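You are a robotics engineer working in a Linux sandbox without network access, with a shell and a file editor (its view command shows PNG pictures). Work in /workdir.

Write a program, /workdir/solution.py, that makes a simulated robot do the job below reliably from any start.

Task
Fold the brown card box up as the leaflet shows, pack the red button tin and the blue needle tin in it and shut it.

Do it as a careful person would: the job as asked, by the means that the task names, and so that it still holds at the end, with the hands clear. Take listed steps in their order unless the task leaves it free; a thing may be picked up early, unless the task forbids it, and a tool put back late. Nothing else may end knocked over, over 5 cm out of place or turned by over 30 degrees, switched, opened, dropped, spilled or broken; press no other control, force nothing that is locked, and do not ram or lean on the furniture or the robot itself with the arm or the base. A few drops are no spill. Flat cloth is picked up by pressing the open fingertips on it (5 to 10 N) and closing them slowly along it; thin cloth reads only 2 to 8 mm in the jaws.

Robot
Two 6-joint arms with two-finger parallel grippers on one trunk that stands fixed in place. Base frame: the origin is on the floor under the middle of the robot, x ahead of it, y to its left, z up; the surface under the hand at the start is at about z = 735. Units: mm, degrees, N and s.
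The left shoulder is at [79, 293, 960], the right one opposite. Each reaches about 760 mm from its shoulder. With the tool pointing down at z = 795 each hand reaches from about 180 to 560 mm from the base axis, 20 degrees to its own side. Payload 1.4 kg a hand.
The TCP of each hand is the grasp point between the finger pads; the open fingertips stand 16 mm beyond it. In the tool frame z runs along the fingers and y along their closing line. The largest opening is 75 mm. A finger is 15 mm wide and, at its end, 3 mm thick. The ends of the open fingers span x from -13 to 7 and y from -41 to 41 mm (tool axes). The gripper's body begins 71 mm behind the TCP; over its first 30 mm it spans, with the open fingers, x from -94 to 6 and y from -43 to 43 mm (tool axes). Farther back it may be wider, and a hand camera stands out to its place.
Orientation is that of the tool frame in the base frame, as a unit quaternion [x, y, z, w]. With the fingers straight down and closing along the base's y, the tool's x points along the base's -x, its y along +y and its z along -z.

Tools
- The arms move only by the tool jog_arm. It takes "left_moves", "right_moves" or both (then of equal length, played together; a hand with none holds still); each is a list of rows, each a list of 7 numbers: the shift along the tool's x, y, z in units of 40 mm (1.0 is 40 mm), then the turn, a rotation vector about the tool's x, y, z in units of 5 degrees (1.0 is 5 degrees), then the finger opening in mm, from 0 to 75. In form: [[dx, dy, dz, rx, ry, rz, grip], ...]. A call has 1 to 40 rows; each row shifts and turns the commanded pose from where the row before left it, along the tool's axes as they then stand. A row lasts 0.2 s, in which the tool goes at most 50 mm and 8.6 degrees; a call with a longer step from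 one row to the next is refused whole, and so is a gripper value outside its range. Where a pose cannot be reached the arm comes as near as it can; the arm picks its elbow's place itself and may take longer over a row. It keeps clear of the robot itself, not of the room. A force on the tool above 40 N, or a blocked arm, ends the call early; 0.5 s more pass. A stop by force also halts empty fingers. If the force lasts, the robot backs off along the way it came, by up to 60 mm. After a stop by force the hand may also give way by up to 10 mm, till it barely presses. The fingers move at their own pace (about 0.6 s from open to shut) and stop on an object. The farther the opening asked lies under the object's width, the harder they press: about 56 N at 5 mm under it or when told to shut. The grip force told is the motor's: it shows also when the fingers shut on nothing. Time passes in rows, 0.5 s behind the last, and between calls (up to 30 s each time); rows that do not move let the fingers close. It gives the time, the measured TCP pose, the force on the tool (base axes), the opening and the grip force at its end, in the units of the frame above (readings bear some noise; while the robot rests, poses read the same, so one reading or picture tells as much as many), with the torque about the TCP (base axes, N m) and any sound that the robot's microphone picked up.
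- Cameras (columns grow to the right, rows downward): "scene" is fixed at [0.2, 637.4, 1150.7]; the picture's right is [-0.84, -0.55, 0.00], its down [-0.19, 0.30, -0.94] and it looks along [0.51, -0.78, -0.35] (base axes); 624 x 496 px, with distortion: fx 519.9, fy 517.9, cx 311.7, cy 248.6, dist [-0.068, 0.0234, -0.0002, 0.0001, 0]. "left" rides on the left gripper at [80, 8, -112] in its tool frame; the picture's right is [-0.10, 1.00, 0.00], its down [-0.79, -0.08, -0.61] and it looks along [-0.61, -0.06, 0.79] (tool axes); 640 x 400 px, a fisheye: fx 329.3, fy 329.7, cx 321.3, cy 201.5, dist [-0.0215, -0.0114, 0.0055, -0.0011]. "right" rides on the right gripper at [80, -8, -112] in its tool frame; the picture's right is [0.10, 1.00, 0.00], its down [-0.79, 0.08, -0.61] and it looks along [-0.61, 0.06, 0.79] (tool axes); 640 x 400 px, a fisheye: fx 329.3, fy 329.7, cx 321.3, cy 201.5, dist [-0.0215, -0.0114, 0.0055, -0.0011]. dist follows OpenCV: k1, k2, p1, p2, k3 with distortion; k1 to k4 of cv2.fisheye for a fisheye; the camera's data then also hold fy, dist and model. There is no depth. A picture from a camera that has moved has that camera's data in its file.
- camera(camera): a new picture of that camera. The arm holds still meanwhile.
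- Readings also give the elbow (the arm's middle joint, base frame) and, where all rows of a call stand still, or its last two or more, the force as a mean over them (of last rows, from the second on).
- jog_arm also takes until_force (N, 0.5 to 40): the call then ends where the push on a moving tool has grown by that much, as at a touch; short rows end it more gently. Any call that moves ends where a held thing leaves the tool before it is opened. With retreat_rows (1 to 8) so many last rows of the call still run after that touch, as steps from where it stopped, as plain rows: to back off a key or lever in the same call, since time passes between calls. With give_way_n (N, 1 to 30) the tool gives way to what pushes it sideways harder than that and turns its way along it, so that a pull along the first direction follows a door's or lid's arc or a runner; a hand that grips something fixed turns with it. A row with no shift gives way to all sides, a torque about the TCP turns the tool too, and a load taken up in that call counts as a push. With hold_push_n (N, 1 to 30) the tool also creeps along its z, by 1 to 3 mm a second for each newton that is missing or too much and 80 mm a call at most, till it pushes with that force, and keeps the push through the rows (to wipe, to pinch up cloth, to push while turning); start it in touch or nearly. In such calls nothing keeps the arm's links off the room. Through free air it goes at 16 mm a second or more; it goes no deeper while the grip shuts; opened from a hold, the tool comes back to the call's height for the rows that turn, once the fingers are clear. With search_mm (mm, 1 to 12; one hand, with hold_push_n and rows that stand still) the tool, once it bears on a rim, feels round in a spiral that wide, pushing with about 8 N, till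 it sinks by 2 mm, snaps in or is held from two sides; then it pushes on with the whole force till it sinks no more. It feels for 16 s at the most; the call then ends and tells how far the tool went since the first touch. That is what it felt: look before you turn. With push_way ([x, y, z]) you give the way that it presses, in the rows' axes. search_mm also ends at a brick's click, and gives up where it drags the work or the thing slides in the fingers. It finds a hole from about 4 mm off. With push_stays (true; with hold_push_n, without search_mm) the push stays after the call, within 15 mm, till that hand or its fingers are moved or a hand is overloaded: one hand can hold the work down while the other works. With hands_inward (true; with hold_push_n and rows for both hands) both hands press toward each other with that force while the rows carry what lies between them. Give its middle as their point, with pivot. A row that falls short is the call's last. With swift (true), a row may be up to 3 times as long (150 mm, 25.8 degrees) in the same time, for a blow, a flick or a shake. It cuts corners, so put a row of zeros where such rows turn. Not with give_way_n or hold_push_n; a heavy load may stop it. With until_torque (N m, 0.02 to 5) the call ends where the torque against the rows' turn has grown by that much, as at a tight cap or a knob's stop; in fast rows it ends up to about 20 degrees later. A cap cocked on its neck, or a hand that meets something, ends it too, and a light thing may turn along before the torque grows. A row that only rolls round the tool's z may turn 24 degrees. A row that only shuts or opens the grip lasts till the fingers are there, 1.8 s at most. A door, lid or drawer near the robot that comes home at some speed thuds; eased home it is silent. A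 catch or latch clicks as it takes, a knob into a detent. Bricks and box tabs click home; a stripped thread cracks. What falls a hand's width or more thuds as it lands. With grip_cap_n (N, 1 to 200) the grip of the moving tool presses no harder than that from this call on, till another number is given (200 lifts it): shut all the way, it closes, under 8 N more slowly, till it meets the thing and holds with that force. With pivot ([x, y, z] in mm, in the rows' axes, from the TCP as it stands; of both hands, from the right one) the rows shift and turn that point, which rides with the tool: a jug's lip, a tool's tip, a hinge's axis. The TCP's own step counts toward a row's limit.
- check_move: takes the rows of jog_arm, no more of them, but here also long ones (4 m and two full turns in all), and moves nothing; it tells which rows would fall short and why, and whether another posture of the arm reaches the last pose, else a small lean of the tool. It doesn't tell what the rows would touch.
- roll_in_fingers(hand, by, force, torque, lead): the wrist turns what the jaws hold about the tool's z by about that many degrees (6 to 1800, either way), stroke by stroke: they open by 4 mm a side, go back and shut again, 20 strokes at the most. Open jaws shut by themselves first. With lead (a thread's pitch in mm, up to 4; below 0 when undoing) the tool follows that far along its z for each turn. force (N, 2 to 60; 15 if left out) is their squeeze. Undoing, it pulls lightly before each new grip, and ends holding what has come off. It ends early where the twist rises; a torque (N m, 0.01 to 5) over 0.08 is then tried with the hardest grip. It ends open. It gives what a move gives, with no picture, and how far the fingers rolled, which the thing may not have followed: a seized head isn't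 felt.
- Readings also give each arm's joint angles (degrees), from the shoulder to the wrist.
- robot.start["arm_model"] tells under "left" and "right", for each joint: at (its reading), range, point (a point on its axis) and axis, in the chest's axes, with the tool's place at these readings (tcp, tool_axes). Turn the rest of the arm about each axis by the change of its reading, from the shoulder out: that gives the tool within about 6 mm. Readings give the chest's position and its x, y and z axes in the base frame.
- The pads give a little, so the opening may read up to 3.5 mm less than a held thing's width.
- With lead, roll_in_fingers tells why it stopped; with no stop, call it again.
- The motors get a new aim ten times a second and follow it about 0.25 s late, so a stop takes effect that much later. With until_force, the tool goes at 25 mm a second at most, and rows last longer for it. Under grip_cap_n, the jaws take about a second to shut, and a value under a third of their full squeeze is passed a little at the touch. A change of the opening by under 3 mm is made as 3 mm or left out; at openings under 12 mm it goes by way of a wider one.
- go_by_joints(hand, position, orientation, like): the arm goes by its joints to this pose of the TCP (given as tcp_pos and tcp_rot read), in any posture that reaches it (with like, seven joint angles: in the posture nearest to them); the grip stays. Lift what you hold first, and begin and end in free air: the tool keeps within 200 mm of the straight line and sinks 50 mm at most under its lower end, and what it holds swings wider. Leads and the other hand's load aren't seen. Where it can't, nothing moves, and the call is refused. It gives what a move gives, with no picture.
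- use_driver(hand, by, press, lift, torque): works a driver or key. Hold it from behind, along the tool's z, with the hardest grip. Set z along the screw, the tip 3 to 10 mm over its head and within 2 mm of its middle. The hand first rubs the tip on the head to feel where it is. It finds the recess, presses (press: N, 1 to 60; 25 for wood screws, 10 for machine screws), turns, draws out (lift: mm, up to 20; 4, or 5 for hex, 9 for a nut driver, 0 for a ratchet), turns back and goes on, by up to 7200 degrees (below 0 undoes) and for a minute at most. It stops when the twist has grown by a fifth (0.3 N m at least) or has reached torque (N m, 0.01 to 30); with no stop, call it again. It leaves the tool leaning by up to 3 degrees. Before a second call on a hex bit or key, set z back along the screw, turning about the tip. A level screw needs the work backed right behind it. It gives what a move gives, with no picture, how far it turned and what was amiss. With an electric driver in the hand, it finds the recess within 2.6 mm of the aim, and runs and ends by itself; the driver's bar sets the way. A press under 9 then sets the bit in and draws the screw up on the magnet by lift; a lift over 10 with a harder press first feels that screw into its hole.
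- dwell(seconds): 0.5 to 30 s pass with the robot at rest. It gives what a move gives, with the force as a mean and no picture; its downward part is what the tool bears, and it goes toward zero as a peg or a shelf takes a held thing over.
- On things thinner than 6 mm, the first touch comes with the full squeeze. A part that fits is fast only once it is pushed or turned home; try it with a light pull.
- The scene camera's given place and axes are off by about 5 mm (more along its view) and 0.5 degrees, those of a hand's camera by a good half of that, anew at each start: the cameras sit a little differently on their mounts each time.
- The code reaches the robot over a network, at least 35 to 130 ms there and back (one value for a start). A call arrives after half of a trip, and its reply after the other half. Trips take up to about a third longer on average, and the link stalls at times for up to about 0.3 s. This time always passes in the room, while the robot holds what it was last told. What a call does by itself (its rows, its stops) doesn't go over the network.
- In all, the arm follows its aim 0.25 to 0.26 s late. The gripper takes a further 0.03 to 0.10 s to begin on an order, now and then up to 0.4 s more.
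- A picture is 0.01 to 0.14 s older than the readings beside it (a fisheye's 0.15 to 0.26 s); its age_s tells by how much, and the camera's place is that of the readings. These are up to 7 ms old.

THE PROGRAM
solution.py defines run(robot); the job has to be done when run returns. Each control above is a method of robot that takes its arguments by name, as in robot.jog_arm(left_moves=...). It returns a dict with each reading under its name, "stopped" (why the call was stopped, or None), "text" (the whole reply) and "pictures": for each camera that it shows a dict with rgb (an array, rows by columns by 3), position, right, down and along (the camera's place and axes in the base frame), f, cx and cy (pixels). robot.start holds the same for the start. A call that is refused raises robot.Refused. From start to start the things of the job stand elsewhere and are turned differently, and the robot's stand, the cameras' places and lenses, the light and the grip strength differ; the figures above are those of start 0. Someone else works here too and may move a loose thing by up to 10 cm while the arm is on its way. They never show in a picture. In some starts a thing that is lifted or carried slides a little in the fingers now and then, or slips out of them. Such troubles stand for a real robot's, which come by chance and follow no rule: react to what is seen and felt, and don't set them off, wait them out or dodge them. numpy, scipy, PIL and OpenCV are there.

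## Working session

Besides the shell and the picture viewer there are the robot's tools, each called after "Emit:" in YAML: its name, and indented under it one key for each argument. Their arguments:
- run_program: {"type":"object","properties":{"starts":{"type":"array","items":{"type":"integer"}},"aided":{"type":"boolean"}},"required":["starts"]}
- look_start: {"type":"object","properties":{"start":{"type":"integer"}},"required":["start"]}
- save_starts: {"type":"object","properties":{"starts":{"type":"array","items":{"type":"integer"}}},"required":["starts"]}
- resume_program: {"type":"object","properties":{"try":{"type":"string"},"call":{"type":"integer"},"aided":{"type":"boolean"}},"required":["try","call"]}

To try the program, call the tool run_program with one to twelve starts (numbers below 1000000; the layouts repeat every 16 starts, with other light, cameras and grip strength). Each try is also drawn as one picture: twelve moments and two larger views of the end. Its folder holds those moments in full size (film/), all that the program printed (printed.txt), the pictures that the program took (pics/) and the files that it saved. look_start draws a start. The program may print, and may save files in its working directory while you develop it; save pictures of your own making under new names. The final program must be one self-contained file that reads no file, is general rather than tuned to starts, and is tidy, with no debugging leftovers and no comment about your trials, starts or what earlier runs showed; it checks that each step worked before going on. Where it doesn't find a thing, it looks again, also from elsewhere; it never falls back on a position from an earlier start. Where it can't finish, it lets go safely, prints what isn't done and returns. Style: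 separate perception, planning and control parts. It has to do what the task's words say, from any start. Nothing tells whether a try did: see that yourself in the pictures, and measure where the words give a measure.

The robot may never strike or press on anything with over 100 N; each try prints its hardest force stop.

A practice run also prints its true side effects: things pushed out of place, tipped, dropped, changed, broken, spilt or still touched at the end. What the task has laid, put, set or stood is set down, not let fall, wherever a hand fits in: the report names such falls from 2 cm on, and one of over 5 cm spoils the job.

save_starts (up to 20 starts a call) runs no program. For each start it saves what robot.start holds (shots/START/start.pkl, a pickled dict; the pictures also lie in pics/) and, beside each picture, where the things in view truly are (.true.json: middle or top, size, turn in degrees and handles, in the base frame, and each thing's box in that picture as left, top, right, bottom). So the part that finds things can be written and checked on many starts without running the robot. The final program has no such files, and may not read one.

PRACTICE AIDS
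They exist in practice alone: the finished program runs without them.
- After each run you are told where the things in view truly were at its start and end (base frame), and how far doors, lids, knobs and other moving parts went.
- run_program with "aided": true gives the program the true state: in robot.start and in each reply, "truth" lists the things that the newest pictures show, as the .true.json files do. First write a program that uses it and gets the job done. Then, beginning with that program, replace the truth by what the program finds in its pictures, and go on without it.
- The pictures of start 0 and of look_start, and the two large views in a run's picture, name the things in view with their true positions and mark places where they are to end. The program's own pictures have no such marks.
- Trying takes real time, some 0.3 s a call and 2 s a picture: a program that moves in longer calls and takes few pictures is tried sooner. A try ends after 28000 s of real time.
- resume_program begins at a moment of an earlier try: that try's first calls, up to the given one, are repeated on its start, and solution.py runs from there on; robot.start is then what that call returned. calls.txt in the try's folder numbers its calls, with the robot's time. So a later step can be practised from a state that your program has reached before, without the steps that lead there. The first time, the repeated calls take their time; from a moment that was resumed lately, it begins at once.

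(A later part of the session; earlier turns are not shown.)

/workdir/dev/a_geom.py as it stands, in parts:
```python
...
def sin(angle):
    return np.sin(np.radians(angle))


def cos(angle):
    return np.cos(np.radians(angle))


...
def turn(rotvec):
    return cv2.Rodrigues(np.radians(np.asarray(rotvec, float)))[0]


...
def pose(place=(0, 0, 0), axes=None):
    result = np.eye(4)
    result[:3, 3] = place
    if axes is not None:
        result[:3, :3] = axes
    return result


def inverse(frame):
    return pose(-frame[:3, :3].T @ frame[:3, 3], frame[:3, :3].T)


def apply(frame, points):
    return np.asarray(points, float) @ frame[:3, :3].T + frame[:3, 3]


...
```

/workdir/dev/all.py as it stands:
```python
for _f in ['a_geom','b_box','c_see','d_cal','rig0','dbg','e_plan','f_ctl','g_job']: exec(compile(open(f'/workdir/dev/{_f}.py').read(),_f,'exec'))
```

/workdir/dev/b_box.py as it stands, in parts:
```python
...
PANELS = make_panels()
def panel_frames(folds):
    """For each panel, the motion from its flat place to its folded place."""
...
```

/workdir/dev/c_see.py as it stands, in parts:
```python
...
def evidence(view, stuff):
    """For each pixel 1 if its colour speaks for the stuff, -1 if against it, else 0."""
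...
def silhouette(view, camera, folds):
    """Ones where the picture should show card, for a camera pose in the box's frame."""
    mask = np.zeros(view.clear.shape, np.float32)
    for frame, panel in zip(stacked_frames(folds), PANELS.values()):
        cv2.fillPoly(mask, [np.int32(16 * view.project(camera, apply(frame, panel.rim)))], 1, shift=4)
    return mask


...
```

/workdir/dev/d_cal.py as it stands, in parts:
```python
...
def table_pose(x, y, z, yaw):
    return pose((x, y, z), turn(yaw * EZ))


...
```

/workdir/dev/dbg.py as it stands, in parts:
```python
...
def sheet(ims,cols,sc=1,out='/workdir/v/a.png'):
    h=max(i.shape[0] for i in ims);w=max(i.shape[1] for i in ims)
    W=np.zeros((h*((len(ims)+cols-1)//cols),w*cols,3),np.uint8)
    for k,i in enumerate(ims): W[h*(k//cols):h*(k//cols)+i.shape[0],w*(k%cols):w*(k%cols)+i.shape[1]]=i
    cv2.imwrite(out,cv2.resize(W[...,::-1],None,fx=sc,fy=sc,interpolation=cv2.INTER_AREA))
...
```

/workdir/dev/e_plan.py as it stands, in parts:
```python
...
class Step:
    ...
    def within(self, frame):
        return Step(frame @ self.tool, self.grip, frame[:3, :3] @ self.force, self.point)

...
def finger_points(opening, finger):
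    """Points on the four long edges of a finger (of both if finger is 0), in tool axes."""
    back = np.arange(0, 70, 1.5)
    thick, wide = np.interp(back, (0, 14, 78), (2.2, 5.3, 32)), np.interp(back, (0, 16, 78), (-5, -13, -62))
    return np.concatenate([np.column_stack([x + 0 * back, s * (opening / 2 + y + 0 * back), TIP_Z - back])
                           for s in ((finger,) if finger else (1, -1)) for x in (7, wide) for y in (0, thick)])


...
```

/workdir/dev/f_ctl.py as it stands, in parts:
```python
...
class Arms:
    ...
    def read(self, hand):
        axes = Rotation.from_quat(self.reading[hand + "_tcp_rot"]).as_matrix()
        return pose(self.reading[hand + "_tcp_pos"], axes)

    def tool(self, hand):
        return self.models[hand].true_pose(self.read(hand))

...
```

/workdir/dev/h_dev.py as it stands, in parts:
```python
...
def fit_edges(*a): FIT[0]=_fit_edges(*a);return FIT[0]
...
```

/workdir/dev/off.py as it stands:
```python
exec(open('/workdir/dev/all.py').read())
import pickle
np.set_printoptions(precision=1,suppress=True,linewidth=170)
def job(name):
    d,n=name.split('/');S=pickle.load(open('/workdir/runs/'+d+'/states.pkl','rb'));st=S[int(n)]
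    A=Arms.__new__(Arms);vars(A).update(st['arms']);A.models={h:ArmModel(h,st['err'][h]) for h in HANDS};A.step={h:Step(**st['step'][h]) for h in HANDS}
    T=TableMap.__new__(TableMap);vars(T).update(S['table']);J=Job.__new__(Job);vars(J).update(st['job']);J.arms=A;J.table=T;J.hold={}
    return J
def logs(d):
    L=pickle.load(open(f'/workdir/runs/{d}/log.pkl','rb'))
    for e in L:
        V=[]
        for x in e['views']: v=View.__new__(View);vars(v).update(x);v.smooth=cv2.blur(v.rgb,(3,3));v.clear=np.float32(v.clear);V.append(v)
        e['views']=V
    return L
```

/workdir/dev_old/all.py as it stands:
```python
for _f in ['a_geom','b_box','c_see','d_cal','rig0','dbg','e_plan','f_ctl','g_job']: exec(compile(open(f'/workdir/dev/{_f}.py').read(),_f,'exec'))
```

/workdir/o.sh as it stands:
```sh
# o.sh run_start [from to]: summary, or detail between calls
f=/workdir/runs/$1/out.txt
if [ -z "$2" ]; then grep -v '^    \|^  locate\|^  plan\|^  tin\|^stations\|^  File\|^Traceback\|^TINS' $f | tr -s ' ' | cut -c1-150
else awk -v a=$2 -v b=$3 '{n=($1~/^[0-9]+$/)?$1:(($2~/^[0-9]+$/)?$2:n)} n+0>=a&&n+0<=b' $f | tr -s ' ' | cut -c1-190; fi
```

Emit:
run_program:
  starts: [0,5,7,8]
  aided: true

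```text
start 0: the program ran to its end; ended at 889 s after 519 calls; force stops 0; side effects: blue needle tin was let fall 4 cm into its place; picture: runs/047_start0/film.png
truly, at the start (base frame, mm): brown card box middle [432.0, 23.0, 736.0], turned -123.0 degrees; red button tin middle [431.0, 241.0, 744.0], turned -92.0 degrees; brown card box inside top [433.0, 22.0, 738.0], turned -123.0 degrees; blue needle tin middle [398.0, -252.0, 744.0], turned -105.0 degrees; brown card box left front ear middle [402.0, 164.0, 736.0], turned to -0.0 degrees (shut 90.0, open 0.0); brown card box inner wall middle [301.0, 109.0, 736.0], turned to 0.0 degrees (shut 90.0, open 0.0); brown card box wall top middle [324.0, 94.0, 736.0], turned to -0.0 degrees (shut 90.0, open 0.0); brown card box front wall middle [347.0, 79.0, 736.0], turned to -0.0 degrees (shut 90.0, open 0.0); brown card box left side middle [487.0, 107.0, 736.0], turned to -0.0 degrees (shut 90.0, open 0.0); brown card box right front ear middle [290.0, -5.0, 736.0], turned to -0.0 degrees (shut 90.0, open 0.0); brown card box right side middle [376.0, -62.0, 736.0], turned to -0.0 degrees (shut 90.0, open 0.0); brown card box left back ear middle [571.0, 52.0, 736.0], turned to 0.0 degrees (shut 90.0, open 0.0); brown card box back wall middle [516.0, -33.0, 736.0], turned to -0.0 degrees (shut 90.0, open 0.0); brown card box right back ear middle [460.0, -117.0, 736.0], turned to 0.0 degrees (shut 90.0, open 0.0); brown card box left lid wing middle [649.0, -12.0, 736.0], turned to 0.0 degrees (shut 90.0, open 0.0); brown card box lid middle [596.0, -86.0, 736.0], turned to 0.0 degrees (shut 90.0, open 0.0)
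truly, at the end (base frame, mm): brown card box middle [412.0, 51.0, 736.0], turned -159.0 degrees; brown card box right lid wing middle [346.0, 22.0, 771.0], turned to 90.2 degrees (shut 90.0, open 0.0); brown card box right back ear middle [392.0, -35.0, 761.0], turned to 89.7 degrees (shut 90.0, open 0.0); brown card box right side middle [340.0, 24.0, 761.0], turned to 89.4 degrees (shut 90.0, open 0.0); brown card box wall top middle [385.0, 120.0, 786.0], turned to 78.6 degrees (shut 90.0, open 0.0); brown card box lid middle [414.0, 44.0, 790.0], turned to 89.4 degrees (shut 90.0, open 0.0); brown card box lid flap middle [388.0, 112.0, 774.0], turned to 89.6 degrees (shut 90.0, open 0.0); brown card box front wall middle [384.0, 123.0, 761.0], turned to 89.5 degrees (shut 90.0, open 0.0); brown card box back wall middle [440.0, -21.0, 761.0], turned to 87.2 degrees (shut 90.0, open 0.0); brown card box inner wall middle [386.0, 116.0, 763.0], turned to 100.4 degrees (shut 90.0, open 0.0); brown card box left side middle [483.0, 79.0, 761.0], turned to 89.8 degrees (shut 90.0, open 0.0)
truly, parts that move: brown card box left front ear turns from 90 (shut) to 0 (open) degrees: -0 at the start, -69.2 to 129.5 on the way, 89.6 at the end; brown card box inner wall turns from 90 (shut) to 0 (open) degrees: 0 at the start, -1.2 to 108.5 on the way, 100.4 at the end; brown card box wall top turns from 90 (shut) to 0 (open) degrees: -0 at the start, -0.6 to 87.2 on the way, 78.6 at the end; brown card box front wall turns from 90 (shut) to 0 (open) degrees: -0 at the start, -0 to 90.5 on the way, 89.5 at the end; brown card box left side turns from 90 (shut) to 0 (open) degrees: -0 at the start, -0 to 157.9 on the way, 89.8 at the end; brown card box right front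 ear turns from 90 (shut) to 0 (open) degrees: -0 at the start, -76.4 to 131.3 on the way, 89.6 at the end; brown card box right side turns from 90 (shut) to 0 (open) degrees: -0 at the start, -0 to 160.2 on the way, 89.4 at the end; brown card box left back ear turns from 90 (shut) to 0 (open) degrees: 0 at the start, -69.1 to 164.8 on the way, 89.4 at the end

start 5: the program ran to its end; ended at 1057 s after 561 calls; force stops 0; side effects: none; picture: runs/047_start5/film.png
truly, at the start (base frame, mm): brown card box middle [351.0, -72.0, 736.0], turned -87.0 degrees; red button tin middle [330.0, 204.0, 744.0], turned -74.0 degrees; brown card box inside top [352.0, -71.0, 738.0], turned -87.0 degrees; blue needle tin middle [306.0, -283.0, 744.0], turned -101.0 degrees; brown card box left side middle [344.0, 29.0, 736.0], turned to -0.0 degrees (shut 90.0, open 0.0); brown card box left front ear middle [242.0, 23.0, 736.0], turned to -0.0 degrees (shut 90.0, open 0.0); brown card box left back ear middle [445.0, 35.0, 736.0], turned to 0.0 degrees (shut 90.0, open 0.0); brown card box front wall middle [249.0, -78.0, 736.0], turned to -0.0 degrees (shut 90.0, open 0.0); brown card box right front ear middle [254.0, -179.0, 736.0], turned to -0.0 degrees (shut 90.0, open 0.0); brown card box right side middle [357.0, -173.0, 736.0], turned to -0.0 degrees (shut 90.0, open 0.0); brown card box wall top middle [222.0, -79.0, 736.0], turned to -0.0 degrees (shut 90.0, open 0.0); brown card box back wall middle [452.0, -65.0, 736.0], turned to -0.0 degrees (shut 90.0, open 0.0); brown card box inner wall middle [194.0, -81.0, 736.0], turned to 0.0 degrees (shut 90.0, open 0.0); brown card box left lid wing middle [545.0, 31.0, 736.0], turned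 to 0.0 degrees (shut 90.0, open 0.0); brown card box right back ear middle [457.0, -166.0, 736.0], turned to 0.0 degrees (shut 90.0, open 0.0); brown card box lid middle [547.0, -60.0, 736.0], turned to 0.0 degrees (shut 90.0, open 0.0)
truly, at the end (base frame, mm): brown card box middle [409.0, 56.0, 736.0], turned -158.0 degrees; brown card box right lid wing middle [344.0, 26.0, 768.0], turned to 89.4 degrees (shut 90.0, open 0.0); brown card box wall top middle [382.0, 124.0, 786.0], turned to 84.9 degrees (shut 90.0, open 0.0); brown card box right side middle [338.0, 28.0, 761.0], turned to 90.0 degrees (shut 90.0, open 0.0); brown card box lid middle [412.0, 49.0, 786.0], turned to 91.8 degrees (shut 90.0, open 0.0); brown card box front wall middle [381.0, 127.0, 761.0], turned to 89.4 degrees (shut 90.0, open 0.0); brown card box lid flap middle [385.0, 116.0, 768.0], turned to 87.8 degrees (shut 90.0, open 0.0); brown card box inner wall middle [383.0, 121.0, 762.0], turned to 94.2 degrees (shut 90.0, open 0.0); brown card box back wall middle [438.0, -16.0, 761.0], turned to 87.4 degrees (shut 90.0, open 0.0); brown card box left side middle [480.0, 84.0, 761.0], turned to 90.3 degrees (shut 90.0, open 0.0); small orange t-shirt middle [501.0, 518.0, 766.0], its own corners (two of the hem, then the upper outer ends) [[469.0, 507.0, 744.0], [495.0, 500.0, 736.0], [559.0, 432.0, 736.0], [474.0, 618.0, 737.0]], the middle of its top edge [545.0, 535.0, 737.0], 21% lying open
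truly, parts that move: brown card box left side turns from 90 (shut) to 0 (open) degrees: -0 at the start, -0 to 160.3 on the way, 90.3 at the end; brown card box left front ear turns from 90 (shut) to 0 (open) degrees: -0 at the start, -76.9 to 131.3 on the way, 89.6 at the end; brown card box left back ear turns from 90 (shut) to 0 (open) degrees: 0 at the start, -76.8 to 162.9 on the way, 89.4 at the end; brown card box front wall turns from 90 (shut) to 0 (open) degrees: -0 at the start, -0 to 90.5 on the way, 89.4 at the end; brown card box right front ear turns from 90 (shut) to 0 (open) degrees: -0 at the start, -76.4 to 133.5 on the way, 89.6 at the end; brown card box right side turns from 90 (shut) to 0 (open) degrees: -0 at the start, -0 to 160.2 on the way, 90 at the end; brown card box wall top turns from 90 (shut) to 0 (open) degrees: -0 at the start, -0 to 89.2 on the way, 84.9 at the end; brown card box back wall turns from 90 (shut) to 0 (open) degrees: -0 at the start, -0.6 to 90.7 on the way, 87.4 at the end

start 7: the program ran to its end; ended at 905 s after 511 calls; force stops 0; side effects: none; picture: runs/047_start7/film.png
truly, at the start (base frame, mm): brown card box middle [444.0, -2.0, 736.0], turned -59.0 degrees; red button tin middle [414.0, 222.0, 744.0], turned -79.0 degrees; brown card box inside top [446.0, -1.0, 738.0], turned -59.0 degrees; blue needle tin middle [429.0, -236.0, 744.0], turned -95.0 degrees; brown card box right front ear middle [409.0, -142.0, 736.0], turned to -0.0 degrees (shut 90.0, open 0.0); brown card box inner wall middle [310.0, -84.0, 736.0], turned to 0.0 degrees (shut 90.0, open 0.0); brown card box wall top middle [334.0, -69.0, 736.0], turned to -0.0 degrees (shut 90.0, open 0.0);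 brown card box front wall middle [358.0, -55.0, 736.0], turned to -0.0 degrees (shut 90.0, open 0.0); brown card box right side middle [497.0, -88.0, 736.0], turned to -0.0 degrees (shut 90.0, open 0.0); brown card box left front ear middle [304.0, 31.0, 736.0], turned to -0.0 degrees (shut 90.0, open 0.0); brown card box right back ear middle [583.0, -35.0, 736.0], turned to 0.0 degrees (shut 90.0, open 0.0); brown card box left side middle [391.0, 84.0, 736.0], turned to -0.0 degrees (shut 90.0, open 0.0); brown card box back wall middle [530.0, 51.0, 736.0], turned to -0.0 degrees (shut 90.0, open 0.0); brown card box left back ear middle [477.0, 137.0, 736.0], turned to 0.0 degrees (shut 90.0, open 0.0); brown card box right lid wing middle [662.0, 25.0, 736.0], turned to 0.0 degrees (shut 90.0, open 0.0); brown card box lid middle [612.0, 101.0, 736.0], turned to 0.0 degrees (shut 90.0, open 0.0)
truly, at the end (base frame, mm): brown card box middle [411.0, 45.0, 736.0], turned -161.0 degrees; brown card box right lid wing middle [344.0, 18.0, 771.0], turned to 89.8 degrees (shut 90.0, open 0.0); brown card box right back ear middle [389.0, -41.0, 761.0], turned to 89.4 degrees (shut 90.0, open 0.0); brown card box right side middle [339.0, 19.0, 761.0], turned to 88.9 degrees (shut 90.0, open 0.0); brown card box wall top middle [387.0, 114.0, 786.0], turned to 81.9 degrees (shut 90.0, open 0.0); brown card box lid middle [414.0, 38.0, 790.0], turned to 89.2 degrees (shut 90.0, open 0.0); brown card box lid flap middle [390.0, 106.0, 774.0], turned to 89.6 degrees (shut 90.0, open 0.0); brown card box front wall middle [386.0, 117.0, 761.0], turned to 89.5 degrees (shut 90.0, open 0.0); brown card box back wall middle [437.0, -29.0, 761.0], turned to 87.2 degrees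 (shut 90.0, open 0.0); brown card box inner wall middle [388.0, 111.0, 762.0], turned to 97.2 degrees (shut 90.0, open 0.0); brown card box left lid wing middle [477.0, 64.0, 772.0], turned to 101.5 degrees (shut 90.0, open 0.0); brown card box left side middle [483.0, 70.0, 761.0], turned to 90.1 degrees (shut 90.0, open 0.0)
truly, parts that move: brown card box right front ear turns from 90 (shut) to 0 (open) degrees: -0 at the start, -56.5 to 133.3 on the way, 89.6 at the end; brown card box inner wall turns from 90 (shut) to 0 (open) degrees: 0 at the start, -1.3 to 113.3 on the way, 97.2 at the end; brown card box wall top turns from 90 (shut) to 0 (open) degrees: -0 at the start, -1.1 to 84 on the way, 81.9 at the end; brown card box front wall turns from 90 (shut) to 0 (open) degrees: -0 at the start, -0 to 90.6 on the way, 89.5 at the end; brown card box right side turns from 90 (shut) to 0 (open) degrees: -0 at the start, -0 to 154.2 on the way, 88.9 at the end; brown card box left front ear turns from 90 (shut) to 0 (open) degrees: -0 at the start, -76.4 to 127.8 on the way, 89.6 at the end; brown card box right back ear turns from 90 (shut) to 0 (open) degrees: 0 at the start, -56.5 to 165.3 on the way, 89.4 at the end; brown card box left side turns from 90 (shut) to 0 (open) degrees: -0 at the start, -0 to 160.2 on the way, 90.1 at the end

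start 8: the program ran to its end; ended at 867 s after 487 calls; force stops 0; side effects: none; picture: runs/047_start8/film.png
truly, at the start (base frame, mm): brown card box middle [396.0, -109.0, 736.0], turned -110.0 degrees; red button tin middle [364.0, 161.0, 744.0], turned -72.0 degrees; brown card box inside top [397.0, -110.0, 738.0], turned -110.0 degrees; blue needle tin middle [358.0, -352.0, 744.0], turned -121.0 degrees; brown card box left front ear middle [334.0, 21.0, 736.0], turned to -0.0 degrees (shut 90.0, open 0.0); brown card box inner wall middle [248.0, -56.0, 736.0], turned to 0.0 degrees (shut 90.0, open 0.0); brown card box wall top middle [274.0, -65.0, 736.0], turned to -0.0 degrees (shut 90.0, open 0.0); brown card box front wall middle [300.0, -75.0, 736.0], turned to -0.0 degrees (shut 90.0, open 0.0); brown card box right side middle [361.0, -204.0, 736.0], turned to -0.0 degrees (shut 90.0, open 0.0); brown card box right front ear middle [265.0, -169.0, 736.0], turned to -0.0 degrees (shut 90.0, open 0.0); brown card box left side middle [430.0, -14.0, 736.0], turned to -0.0 degrees (shut 90.0, open 0.0); brown card box right back ear middle [456.0, -238.0, 736.0], turned to 0.0 degrees (shut 90.0, open 0.0); brown card box back wall middle [491.0, -144.0, 736.0], turned to -0.0 degrees (shut 90.0, open 0.0); brown card box right lid wing middle [553.0, -263.0, 736.0], turned to 0.0 degrees (shut 90.0, open 0.0); brown card box left back ear middle [525.0, -49.0, 736.0], turned to 0.0 degrees (shut 90.0, open 0.0); brown card box lid middle [581.0, -176.0, 736.0], turned to 0.0 degrees (shut 90.0, open 0.0)
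truly, at the end (base frame, mm): brown card box middle [418.0, 44.0, 736.0], turned -161.0 degrees; brown card box right lid wing middle [350.0, 18.0, 771.0], turned to 89.3 degrees (shut 90.0, open 0.0); brown card box right side middle [345.0, 19.0, 761.0], turned to 89.4 degrees (shut 90.0, open 0.0); brown card box wall top middle [394.0, 113.0, 786.0], turned to 77.9 degrees (shut 90.0, open 0.0); brown card box lid middle [420.0, 37.0, 789.0], turned to 89.7 degrees (shut 90.0, open 0.0); brown card box lid flap middle [397.0, 106.0, 773.0], turned to 89.4 degrees (shut 90.0, open 0.0); brown card box front wall middle [393.0, 117.0, 761.0], turned to 89.5 degrees (shut 90.0, open 0.0); brown card box back wall middle [443.0, -30.0, 761.0], turned to 87.3 degrees (shut 90.0, open 0.0); brown card box inner wall middle [395.0, 110.0, 763.0], turned to 101.1 degrees (shut 90.0, open 0.0); brown card box left side middle [490.0, 68.0, 761.0], turned to 89.9 degrees (shut 90.0, open 0.0); small orange t-shirt middle [551.0, 468.0, 766.0], its own corners (two of the hem, then the upper outer ends) [[519.0, 457.0, 744.0], [545.0, 450.0, 736.0], [609.0, 382.0, 736.0], [524.0, 568.0, 737.0]], the middle of its top edge [595.0, 485.0, 737.0], 21% lying open
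truly, parts that move: brown card box left front ear turns from 90 (shut) to 0 (open) degrees: -0 at the start, -69 to 134.2 on the way, 89.6 at the end; brown card box inner wall turns from 90 (shut) to 0 (open) degrees: 0 at the start, -1.4 to 113.9 on the way, 101.1 at the end; brown card box wall top turns from 90 (shut) to 0 (open) degrees: -0 at the start, -0 to 89.3 on the way, 77.9 at the end; brown card box front wall turns from 90 (shut) to 0 (open) degrees: -0 at the start, -0 to 90.6 on the way, 89.5 at the end; brown card box right side turns from 90 (shut) to 0 (open) degrees: -0 at the start, -0 to 160.4 on the way, 89.4 at the end; brown card box right front ear turns from 90 (shut) to 0 (open) degrees: -0 at the start, -77.1 to 132.2 on the way, 89.6 at the end; brown card box left side turns from 90 (shut) to 0 (open) degrees: -0 at the start, -0 to 157.9 on the way, 89.9 at the end; brown card box right back ear turns from 90 (shut) to 0 (open) degrees: 0 at the start, -77.1 to 164.3 on the way, 90.1 at the end
```

```bash
cd /workdir; cp -r dev dev_047; sh o.sh 047_start5 | grep -v '^ carry' | sed 's/LOOK //' | cut -c1-120; echo; sh o.sh 047_start0 | sed 's/LOOK //' | tail -28 | cut -c1-120
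```

```text
42 t72 [345 -70 y4]<351 -72 y3> q0.98
77 t121 [346 -69 y4]<351 -71 y3> q0.81 ls=95/95 lfe=-43/-43 lbe=-39/-43
106 t177 [347 -54 y4]<352 -56 y3> q0.89 rs=6/6 rfe=1/0 rbe=1/0
135 t240 [343 -37 y4]<348 -37 y4> q0.88 rs=17/17 rfe=1/0 rbe=0/0
159 t295 [343 -35 y4]<348 -37 y4> q0.71 ls=87/86 rs=95/95 rfe=-43/-42 rbe=-40/-42
171 t319 [380 -6 y29]<385 -7 y29> q0.80
185 t348 [379 -7 y29]<385 -7 y29> q0.78 rfe=79/77
199 t378 [380 -6 y29]<385 -7 y29> q0.73 lbe=73/72
211 t400 [370 3 y-29]<375 1 y-30> q0.73
225 t429 [370 3 y-29]<375 1 y-30> q0.78 lfe=79/76
239 t459 [372 1 y-29]<376 0 y-30> q0.72 rbe=76/75
251 t481 [433 2 y-54]<437 0 y-55> q0.72
266 t502 [432 3 y-55]<438 0 y-55> q0.79 front=3/4 top=-0/0
281 t528 [433 2 y-55]<438 0 y-55> q0.81 front=14/15 top=4/2
!! 293 ['heard: click, click']
303 t574 [434 3 y-55]<439 0 y-56> q0.82 front=88/89 top=93/85 inner=95/94 ls=91/90 lfe=84/90 rs=90/90 rfe=85/90
315 t602 [354 -0 y-0]<357 -2 y-1> q0.74
329 t628 [350 0 y-0]<357 -2 y-1> q0.73 lbe=96/95
343 t656 [347 0 y0]<356 -2 y-1> q0.70 rbe=94/96
372 t703 [348 1 y-0]<357 -1 y-1> q0.64 lw=96/97
401 t753 [352 1 y-1]<360 -2 y-1> q0.65 rw=97/97
413 t779 [402 62 y-68]<407 58 y-68> q0.76
434 t823 [403 62 y-67]<408 58 y-68> q0.64 flap=61/62
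449 t854 [403 59 y-68]<408 57 y-68> q0.71 back=9/6 lid=0/3 rw=87/89
463 t889 [403 60 y-67]<408 57 y-68> q0.70 back=39/40 lid=8/7
483 t928 [403 58 y-67]<408 57 y-68> q0.67
509 t968 [402 60 y-67]<408 57 y-68> q0.68 lbe=102/95 rs=98/90
538 t1013 [403 56 y-67]<410 53 y-68> q0.97 back=88/87 lid=87/88 flap=87/90 lbe=95/89 rbe=96/90
561 t1057 [402 59 y-68]<409 56 y-68> q0.94 back=90/87 lid=87/92 flap=54/88
DONE
real 1383 cpu 132

170 t279 [383 -2 y29]<389 -2 y30> q0.75 lbe=75/74
182 t302 [381 2 y-30]<386 2 y-29> q0.71
196 t330 [381 3 y-29]<386 2 y-29> q0.76 lfe=77/75
210 t358 [382 2 y-29]<386 2 y-29> q0.72 rbe=76/76
222 t379 [433 2 y-55]<437 2 y-54> q0.73
237 t399 [432 2 y-55]<438 2 y-54> q0.81 front=7/9 top=0/-1
!! 249 ['heard: click, click']
259 t445 [433 4 y-55]<438 2 y-55> q0.83 front=89/90 top=84/78 inner=95/101 lfe=84/90 rfe=84/90
271 t472 [355 3 y-1]<358 2 y0> q0.75
285 t497 [351 3 y-1]<357 2 y0> q0.74 lbe=99/97
299 t524 [350 1 y-1]<357 2 y0> q0.68 rbe=94/96
328 t568 [351 5 y-0]<358 2 y0> q0.71 lw=96/98
357 t617 [354 3 y-1]<361 1 y0> q0.65 rw=96/96
369 t639 [404 59 y-68]<408 58 y-68> q0.74
390 t681 [406 58 y-68]<409 57 y-68> q0.66 flap=61/63
405 t711 [404 58 y-68]<409 57 y-68> q0.73 inner=106/101 back=7/9 lid=0/-2 lfe=85/90 rw=89/90
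419 t745 [405 58 y-68]<409 56 y-68> q0.66 back=40/42 lid=4/0
 carry blue [377.7 46.9 736.5]
packing the blue tin: the blue tin is not where it was
434 t767 [405 56 y-68]<409 56 y-68> q0.62
 carry blue [378.6 45.3 736.5]
packing the blue tin: the box is not where it was
464 t810 [405 56 y-68]<409 56 y-68> q0.65
 carry red [436.9 69.2 736.5]
490 t845 [406 56 y-68]<409 56 y-68> q0.64 lbe=103/97 rs=102/89
519 t889 [406 54 y-70]<412 51 y-69> q0.92 back=92/87 lid=87/89 flap=63/90 lbe=97/89 rbe=96/90
DONE
real 1131 cpu 95
```

View /workdir/runs/047_start0/film.png

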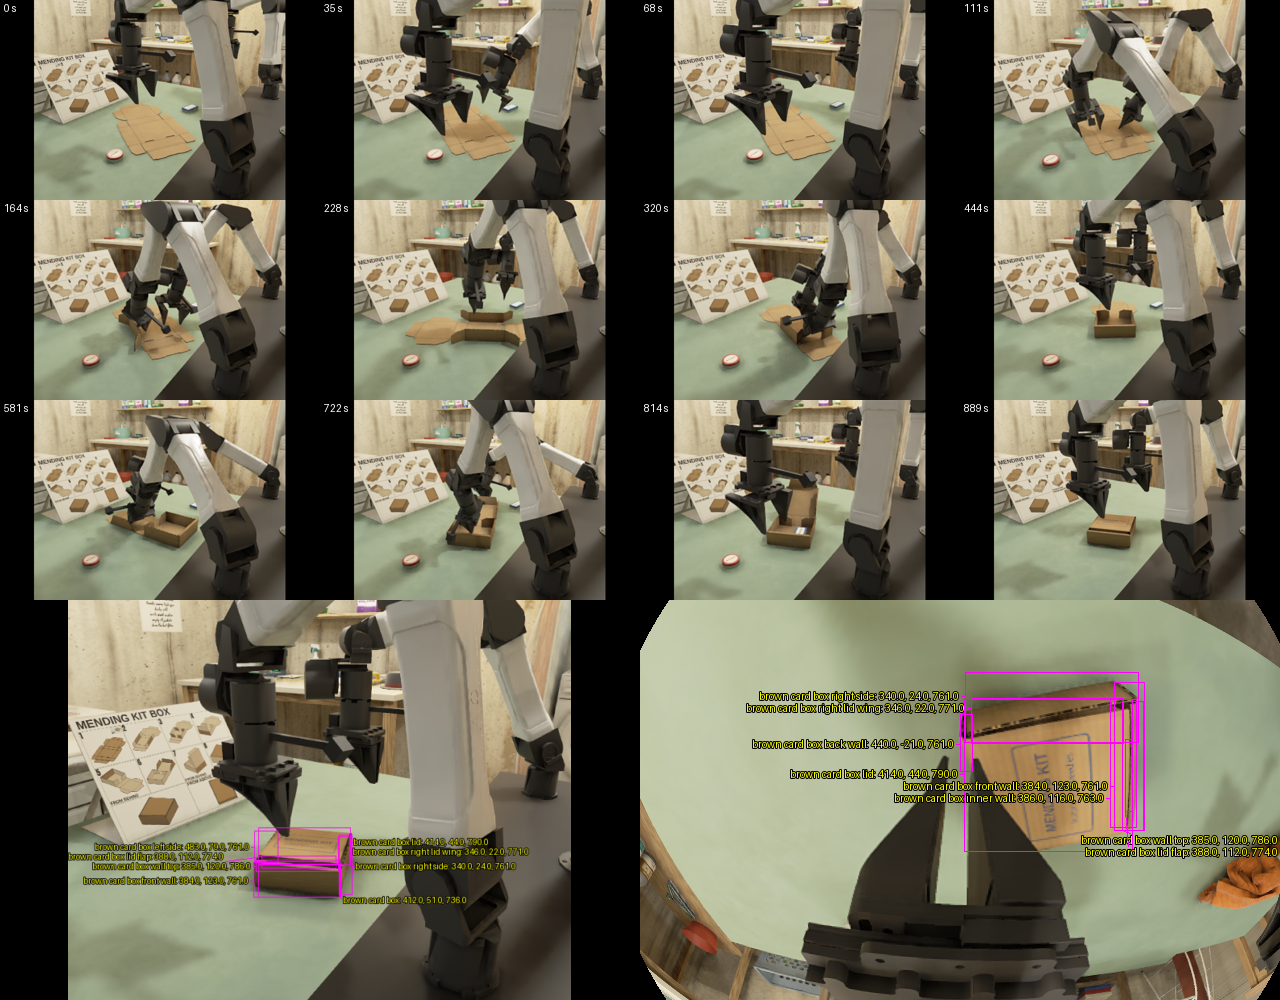

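```bash
cd /workdir && sh o.sh 047_start0 420 452 | cut -c1-140; for s in 0 5 7 8; do echo == $s; n=$(grep -m1 'heard: click' runs/047_start$s/out.txt | cut -d' ' -f2); sh o.sh 047_start$s $((n-3)) $((n+5)) | cut -c1-130; done; sh o.sh 047_start5 80 92| cut -c1-130; grep -h "locate" runs/047_*/out.txt | awk '{split($NF,a,"/"); printf "%.2f ", a[1]/a[2]}' | tr ' ' '\n' | sort -n | head -12 | tr '\n' ' '
```

```text
 tin 423 blue [ 440. -321.] y1 fit 0.37 ([464.0, -306.0, 744.0], -99.0, 0)
packing the blue tin: the blue tin is not where it was
LOOK 434 t767 [405 56 y-68]<409 56 y-68> q0.62
 tin 440 blue [ 456. -306.] y86 fit 2.07 ([464.0, -306.0, 744.0], -99.0, 0)
 tin 440 red [471. 305.] y0 fit 3.10 ([472.0, 304.0, 744.0], -100.0, 0)
TINS 440
 carry blue [378.6 45.3 736.5]
 tin 444 blue [ 459. -304.] y81 fit 0.90 ([464.0, -306.0, 744.0], -99.0, 0)
 452 r [ 0.5 -27.2 71.9] e[ 1.1 1.8 -0.1] F[ 3 -6 -2] w43.3/21.1N <409 56 736 y-68 t0>
== 0
 246 l [-66.1 41. 15.1] e[3.9 1. 5.1] F[-6 -3 8] w19.5/20.2N front=89 inner=75
 247 l [-67.3 40.3 15.2] e[4.7 0.3 5.2] F[-5 -1 10] w16.0/45.8N inner=93 top=75
 248 l [-70. 41.5 15.1] e[2. 1.5 5.1] F[ 6 2 12] w12.1/56.2N <438 2 737 y-54 t0> inner=108 top=68
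!! 249 ['heard: click, click']
 249 l [-71.2 39.9 15.4] e[ 0.8 -0.1 5.4] F[-10 -1 8] w9.4/56.9N <438 2 737 y-54 t1> inner=99 top=82
 250 l [-72.4 39.9 12.5] e[ 0.6 -0.1 2.5] F[-1 0 2] <438 2 736 y-54 t0> inner=101 top=78
 251 l [-73.3 40.3 67.7] e[-0.3 0.3 -2.3] F[-1 0 -2] 
 252 l [-72.9 -1.2 64.8] e[-0.9 -1.2 -0.2] F[ 4 2 -1] 
 253 l [-72.5 -1.9 50.8] e[-0.5 -1.9 0.8] F[-2 -1 20] 
== 5
 290 l [-67.7 41.3 13.9] e[2.3 1.3 3.9] F[-1 -1 10] w20.3/22.3N front=90 inner=76 top=86
 291 l [-72.7 40.3 13.9] e[-0.7 0.3 3.9] F[-4 -2 7] w8.5/47.5N <439 0 736 y-55 t0> inner=110 top=70
 292 l [-71.7 42. 13.8] e[0.3 2. 3.8] F[ 7 3 11] w11.5/53.7N <439 0 737 y-55 t0> top=67
!! 293 ['heard: click, click']
 293 l [-72.8 40.4 15.2] e[-0.8 0.4 5.2] F[-10 -1 9] w9.6/54.2N <439 0 738 y-56 t1> inner=100 top=80
 294 l [-73.7 40.3 10.9] e[-0.7 0.3 0.9] F[0 0 1] <439 -1 736 y-56 t0> top=79
 295 l [-73.4 40.6 66.8] e[-0.4 0.6 -3.2] F[ 0 0 -3] <439 0 736 y-56 t0>
 296 l [-72.4 -1.3 62.9] e[-0.4 -1.3 -2.1] F[ 5 2 -1] 
 297 l [-72.4 -0.4 49.9] e[-0.4 -0.4 -0.1] F[ 0 -1 20] <439 -1 736 y-56 t0> inner=94 top=85
== 7
 263 l [-71.7 41.3 13.8] e[0.3 1.3 3.8] F[ 7 4 10] w11.3/50.9N inner=113 top=64
 264 l [-72. 40.3 15.5] e[-0. 0.3 5.5] F[-4 1 7] w9.7/50.9N <434 -12 738 y-58 t1> inner=102 top=78
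 265 l [-72. 42. 13.8] e[-0. 2. 3.8] F[ 2 -1 8] w13.7/51.0N <435 -11 737 y-57 t0> inner=107 top=67
!! 266 ['heard: click, click']
 266 l [-71.6 41.3 18.2] e[0.4 1.3 8.2] F[-10 2 13] w10.5/50.8N <436 -11 740 y-58 t3> back=3 inner=98 top=82
 267 l [-72.9 40.9 10.8] e[0.1 0.9 0.8] F[1 0 0] <436 -11 736 y-58 t0> back=0 inner=103 top=76
 268 l [-73.7 39.7 66.7] e[-0.7 -0.3 -3.3] F[ 0 0 -2] 
 269 l [-70.9 -1.9 63.6] e[ 1.1 -1.9 -1.4] F[2 1 0] 
 270 l [-72.1 -0.7 49.4] e[-0.1 -0.7 -0.6] F[ 2 -1 16] inner=98 top=81
== 8
 239 l [-72.4 42. 14.8] e[-0.4 2. 4.8] F[ 4 1 11] w11.6/50.9N inner=108 top=68
 240 l [-73. 40.9 15.1] e[-1. 0.9 5.1] F[-10 0 8] w9.8/51.0N <441 -11 737 y-58 t1> inner=104 top=76
 241 l [-70.6 42.6 15.1] e[1.4 2.6 5.1] F[ 4 2 11] w13.9/51.6N <441 -11 736 y-58 t0> inner=114 top=58
!! 242 ['heard: click, click']
 242 l [-72.7 41.5 16.8] e[-0.7 1.5 6.8] F[-10 0 12] w11.1/50.8N <442 -11 739 y-58 t2> back=2 inner=95 top=85
 243 l [-74. 41. 10.4] e[-1. 1. 0.4] F[0 0 1] <442 -11 736 y-58 t0> back=0 inner=102 top=77
 244 l [-73.3 42.2 67. ] e[-0.3 2.2 -3. ] F[ 1 1 -1] 
 245 l [-72.8 -1.3 63.4] e[-0.8 -1.3 -1.6] F[ 3 2 -1] 
 246 l [-72.7 -1.7 48.5] e[-0.7 -1.7 -1.5] F[-2 -1 17] 
 locate 81 r [ 0.7 -0.7 -0.6 -0.1] 106/118
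 locate 82 l [-0.1 -0.1 -0.3 0.1] 99/142
 83 l [-1.2 21.8 1.1] e[-1.2 -3.2 1.1] F[-1 -6 20] <351 -70 736 y3 t0> ls=108
 84 r [ -1.4 -129.1 -1.4] e[-1.4 -0.6 0.6] F[-3 0 9] 
 85 r [ -2.3 -110.4 -1. ] e[-2.3 9.7 1. ] F[ -2 -12 10] <352 -61 736 y3 t0> ls=95
 86 r [ 3.1 -80.7 31.9] e[ 3.1 28.4 0.7] F[ 0 -1 -2] <352 -57 736 y3 t0> rs=4
 87 r [ 0.3 -121.2 43.6] e[ 0.3 1.3 -1. ] F[ 3 2 -2] 
 88 r [ 0. -128.4 12.4] e[ 0. -0.2 0.6] F[0 0 2] 
 89 r [ -1.3 -128.3 -1. ] e[-1.3 -0.2 1.2] F[ 1 -2 11] 
 90 r [ -2.1 -107.4 1.5] e[-2.1 12.7 3.6] F[ 1 -5 2] <352 -56 736 y3 t0>
 91 r [ -4.1 -42.9 27.6] e[-4.1 4.1 0.5] F[-3 -1 2] rs=6
 92 r [ -4.3 -44.8 25.8] e[-4.3 1.5 -0.5] F[0 0 2] 
0.37 0.42 0.42 0.44 0.49 0.49 0.50 0.51 0.52 0.52 0.53 0.56 
```

```bash
cd /workdir && sh o.sh 047_start0 497 515 | cut -c1-150; cat > /tmp/a.py <<'E'
exec(open('/workdir/dev/off.py').read())
J=job('047_start5/83');s=J.arms.step['left'].within(inverse(J.frames['left']));print(s.tool[:3,:3].round(2).tolist())
I=inverse(panel_frames(J.folds)['left side']);o=PANELS['left side'].outline
P=finger_points(0,0);loc=apply(I@s.tool,P);d=np.linalg.norm(loc-np.clip(loc,(*o.min(0),0),(*o.max(0),0)),axis=1);print(d.min(),P[d.argmin()],loc[d.argmin()])
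ims=[]
for e in logs('047_start0'):
    if e['n'] in(423,453): v=e['views'][0];ims+=[v.rgb,np.dstack([np.uint8(127+127*evidence(v,'blue'))]*3)]
    if e['n']==519: ims+=[v.rgb for v in e['views']]
sheet(ims,2,.8)
E
python3 /tmp/a.py
```

```text
 locate 500 r [ 4.5 0.2 1.4 -1.5] 48/75
 locate 501 l [ 0.1 3.4 -4.4 -0.8] 147/233
 502 l [-72.4 -1.2 51.9] e[ 2.6 -1.2 1.4] F[-1 0 12] <411 53 736 y-69 t0>
 503 r [ 43.3 -0.8 154.3] e[-0.9 -0.8 1.8] F[2 1 1] <411 53 737 y-69 t0> back=91 lid=16
 504 r [25.4 -0.6 93. ] e[-2.6 -0.6 3.4] F[0 0 3] <411 53 736 y-69 t0> lid=47
 505 l [-113.9 2.3 60.2] e[ 1.1 2.3 -0.3] F[ 1 2 -2] 
 506 r [16.1 -0.6 74.6] e[-1.8 -0.6 2.7] F[0 2 3] lid=65
 507 l [-93. -1.2 97.3] e[-0.9 -1.2 -1.4] F[-2 -2 2] 
 508 l [-56.1 -0.3 78.4] e[ 4.2 -0.3 4.6] F[-3 -3 2] r [14.4 -1.4 73. ] e[-3.4 -1.4 1.1] F[2 1 2] <412 52 736 y-69 t0> back=88 flap=102 lid=71
 509 l [-59. 1.7 56. ] e[6.9 1.7 6.3] F[ 0 -1 3] r [14.1 -1.7 67.9] e[-1.7 -1.7 1.6] F[ 2 -4 2] <412 51 736 y-69 t0> back=86 flap=100 lbe=94 lid=78 rb
 510 l [-104.2 1.3 74.1] e[ 1.6 1.3 -0.6] F[ 1 3 -3] r [14.3 -1.3 61.7] e[-0.2 -1.3 1.4] F[ 1 -2 4] <411 51 736 y-69 t0> flap=92 lbe=90 lid=82 rbe=90
 511 r [13.3 -0.7 52.5] e[-0.1 -0.7 0.3] F[ 0 -2 4] flap=90 lid=89
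 513 r [17.6 1. 60.8] e[-0.8 1. -1.4] F[ 0 0 -3] <412 51 736 y-69 t0>
 514 r [ 37.5 1.5 121.2] e[-0.9 1.5 -1. ] F[-1 1 -2] 
[[0.74, 0.67, -0.09], [0.51, -0.64, -0.57], [-0.44, 0.37, -0.82]]
0.40171327521903777 [  7.  -23.9 -42.5] [-10.5 115.7  -0.4]
```

View /workdir/v/a.png

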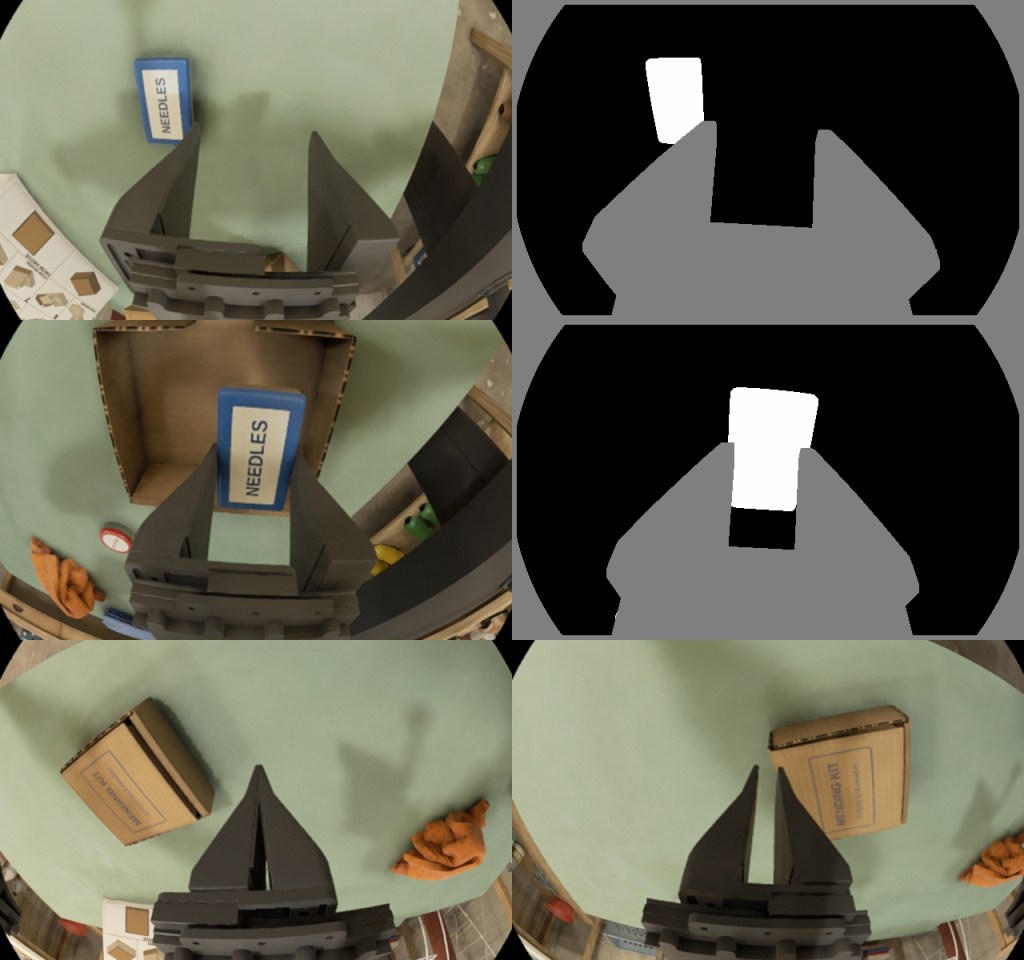

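```bash
cd /workdir && grep -h -A4 "w4[0-9]\.[0-9]/\|w5[1-4]\.[0-9]/[12]" runs/047_*/out.txt | grep locate | tr -s ' '; grep -h "^  tin" runs/047_*/out.txt | awk '{for(i=1;i<=NF;i++) if($i=="fit") printf "%s%s ",substr($3,1,1),$(i+1)}'; echo; cat > /tmp/a.py <<'E'
exec(open('/workdir/dev/off.py').read())
rng=np.random.default_rng(0)
def loc(v,box,folds,tool):
    def scene_for(p):
        frame = box @ table_pose(*p[:4])
        return [inverse(frame) @ tool @ pose(axes=turn(p[4:])) @ inverse(tool) @ v.pose], folds
    p,_,(S,)=fit_edges([v], scene_for, [5, 5, 3, 2, 0.4, 0.4, 0.4], [12, 8, 4, 2, 1])
    sil=silhouette(v,scene_for(p)[0][0],folds);ev=evidence(v,'card');core=cv2.erode(sil,np.ones((7,7),np.uint8))*v.clear
    return (S.sure>.4).mean(),np.linalg.norm(p[:3]),abs(p[3]),(core*(ev<0)).sum()/(core.sum()+1)
G=[];B=[]
for r in('047_start0','047_start7'):
  for e in logs(r):
    if e['kind']=='locate':
        v=e['views'][0];G.append((e['n'],*loc(v,e['box'],e['folds'],e['tool'])))
        a=rng.uniform(0,360);d=rng.uniform(25,100);B.append((d,*loc(v,e['box']@table_pose(d*cos(a),d*sin(a),0,rng.uniform(-8,8)),e['folds'],e['tool'])))
G=np.array(G);B=np.array(B);np.set_printoptions(precision=3)
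print(np.percentile(G,[0,10,50,90,100],axis=0));print(np.percentile(B,[0,10,50,90,100],axis=0));print(G[G[:,1]<.6])
print(B[(B[:,1]>.35)&(B[:,2]<14)&(B[:,3]<5)])
E
python3 /tmp/a.py
```

```text
 locate 453 r [-2.4 0.8 0.2 -1. ] 69/187
 locate 483 l [-1.6 -0.7 -0.8 -0.4] 120/247
 locate 476 r [-0.7 0.5 0.1 -0.7] 68/161
 locate 502 l [-0.3 -1.7 -1. -0.4] 130/261
 locate 449 r [-1.7 0.5 0.7 -0.9] 79/179
 locate 475 l [-1.3 -0.6 -0.5 -0. ] 128/259
 locate 425 r [ 0.3 -0.3 3. 0.7] 62/148
 locate 451 l [-0.3 -1.1 -1.6 -0.3] 126/249
b3.15 r3.89 b0.89 b2.37 r2.92 r0.87 b2.39 r3.06 b0.37 b2.07 r3.10 b0.90 b2.79 r3.13 r0.88 b2.84 r2.82 b3.83 r2.23 r0.85 b2.98 r2.01 b0.90 b2.38 r1.96 r0.84 b2.40 r2.79 b3.32 r4.30 b0.89 b2.38 r2.78 r0.86 b2.36 r2.67 b0.89 b2.60 r2.72 r0.87 b2.70 r2.79 b3.07 r2.88 r0.88 b2.74 r1.69 b0.90 b2.67 r2.11 r0.89 b2.72 r2.76 
[[ 76.      0.369   0.323   0.001   0.   ]
 [131.2     0.603   1.503   0.042   0.   ]
 [260.      0.732   2.636   0.232   0.   ]
 [429.2     0.924   5.219   0.727   0.005]
 [501.      1.      8.345   1.46    0.028]]
[[25.481  0.081  3.041  0.057  0.   ]
 [39.231  0.123  7.478  0.594  0.   ]
 [63.38   0.247 20.193  2.937  0.033]
 [93.711  0.727 40.452  7.069  0.228]
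 [98.59   1.    66.005 14.973  0.462]]
[[453.      0.369   2.566   0.992   0.   ]
 [483.      0.486   1.893   0.371   0.   ]
 [378.      0.567   2.649   0.55    0.   ]
 [391.      0.589   3.857   0.117   0.   ]
 [449.      0.441   1.955   0.895   0.002]
 [475.      0.494   1.511   0.005   0.018]
 [492.      0.519   2.073   0.08    0.   ]]
[]
```

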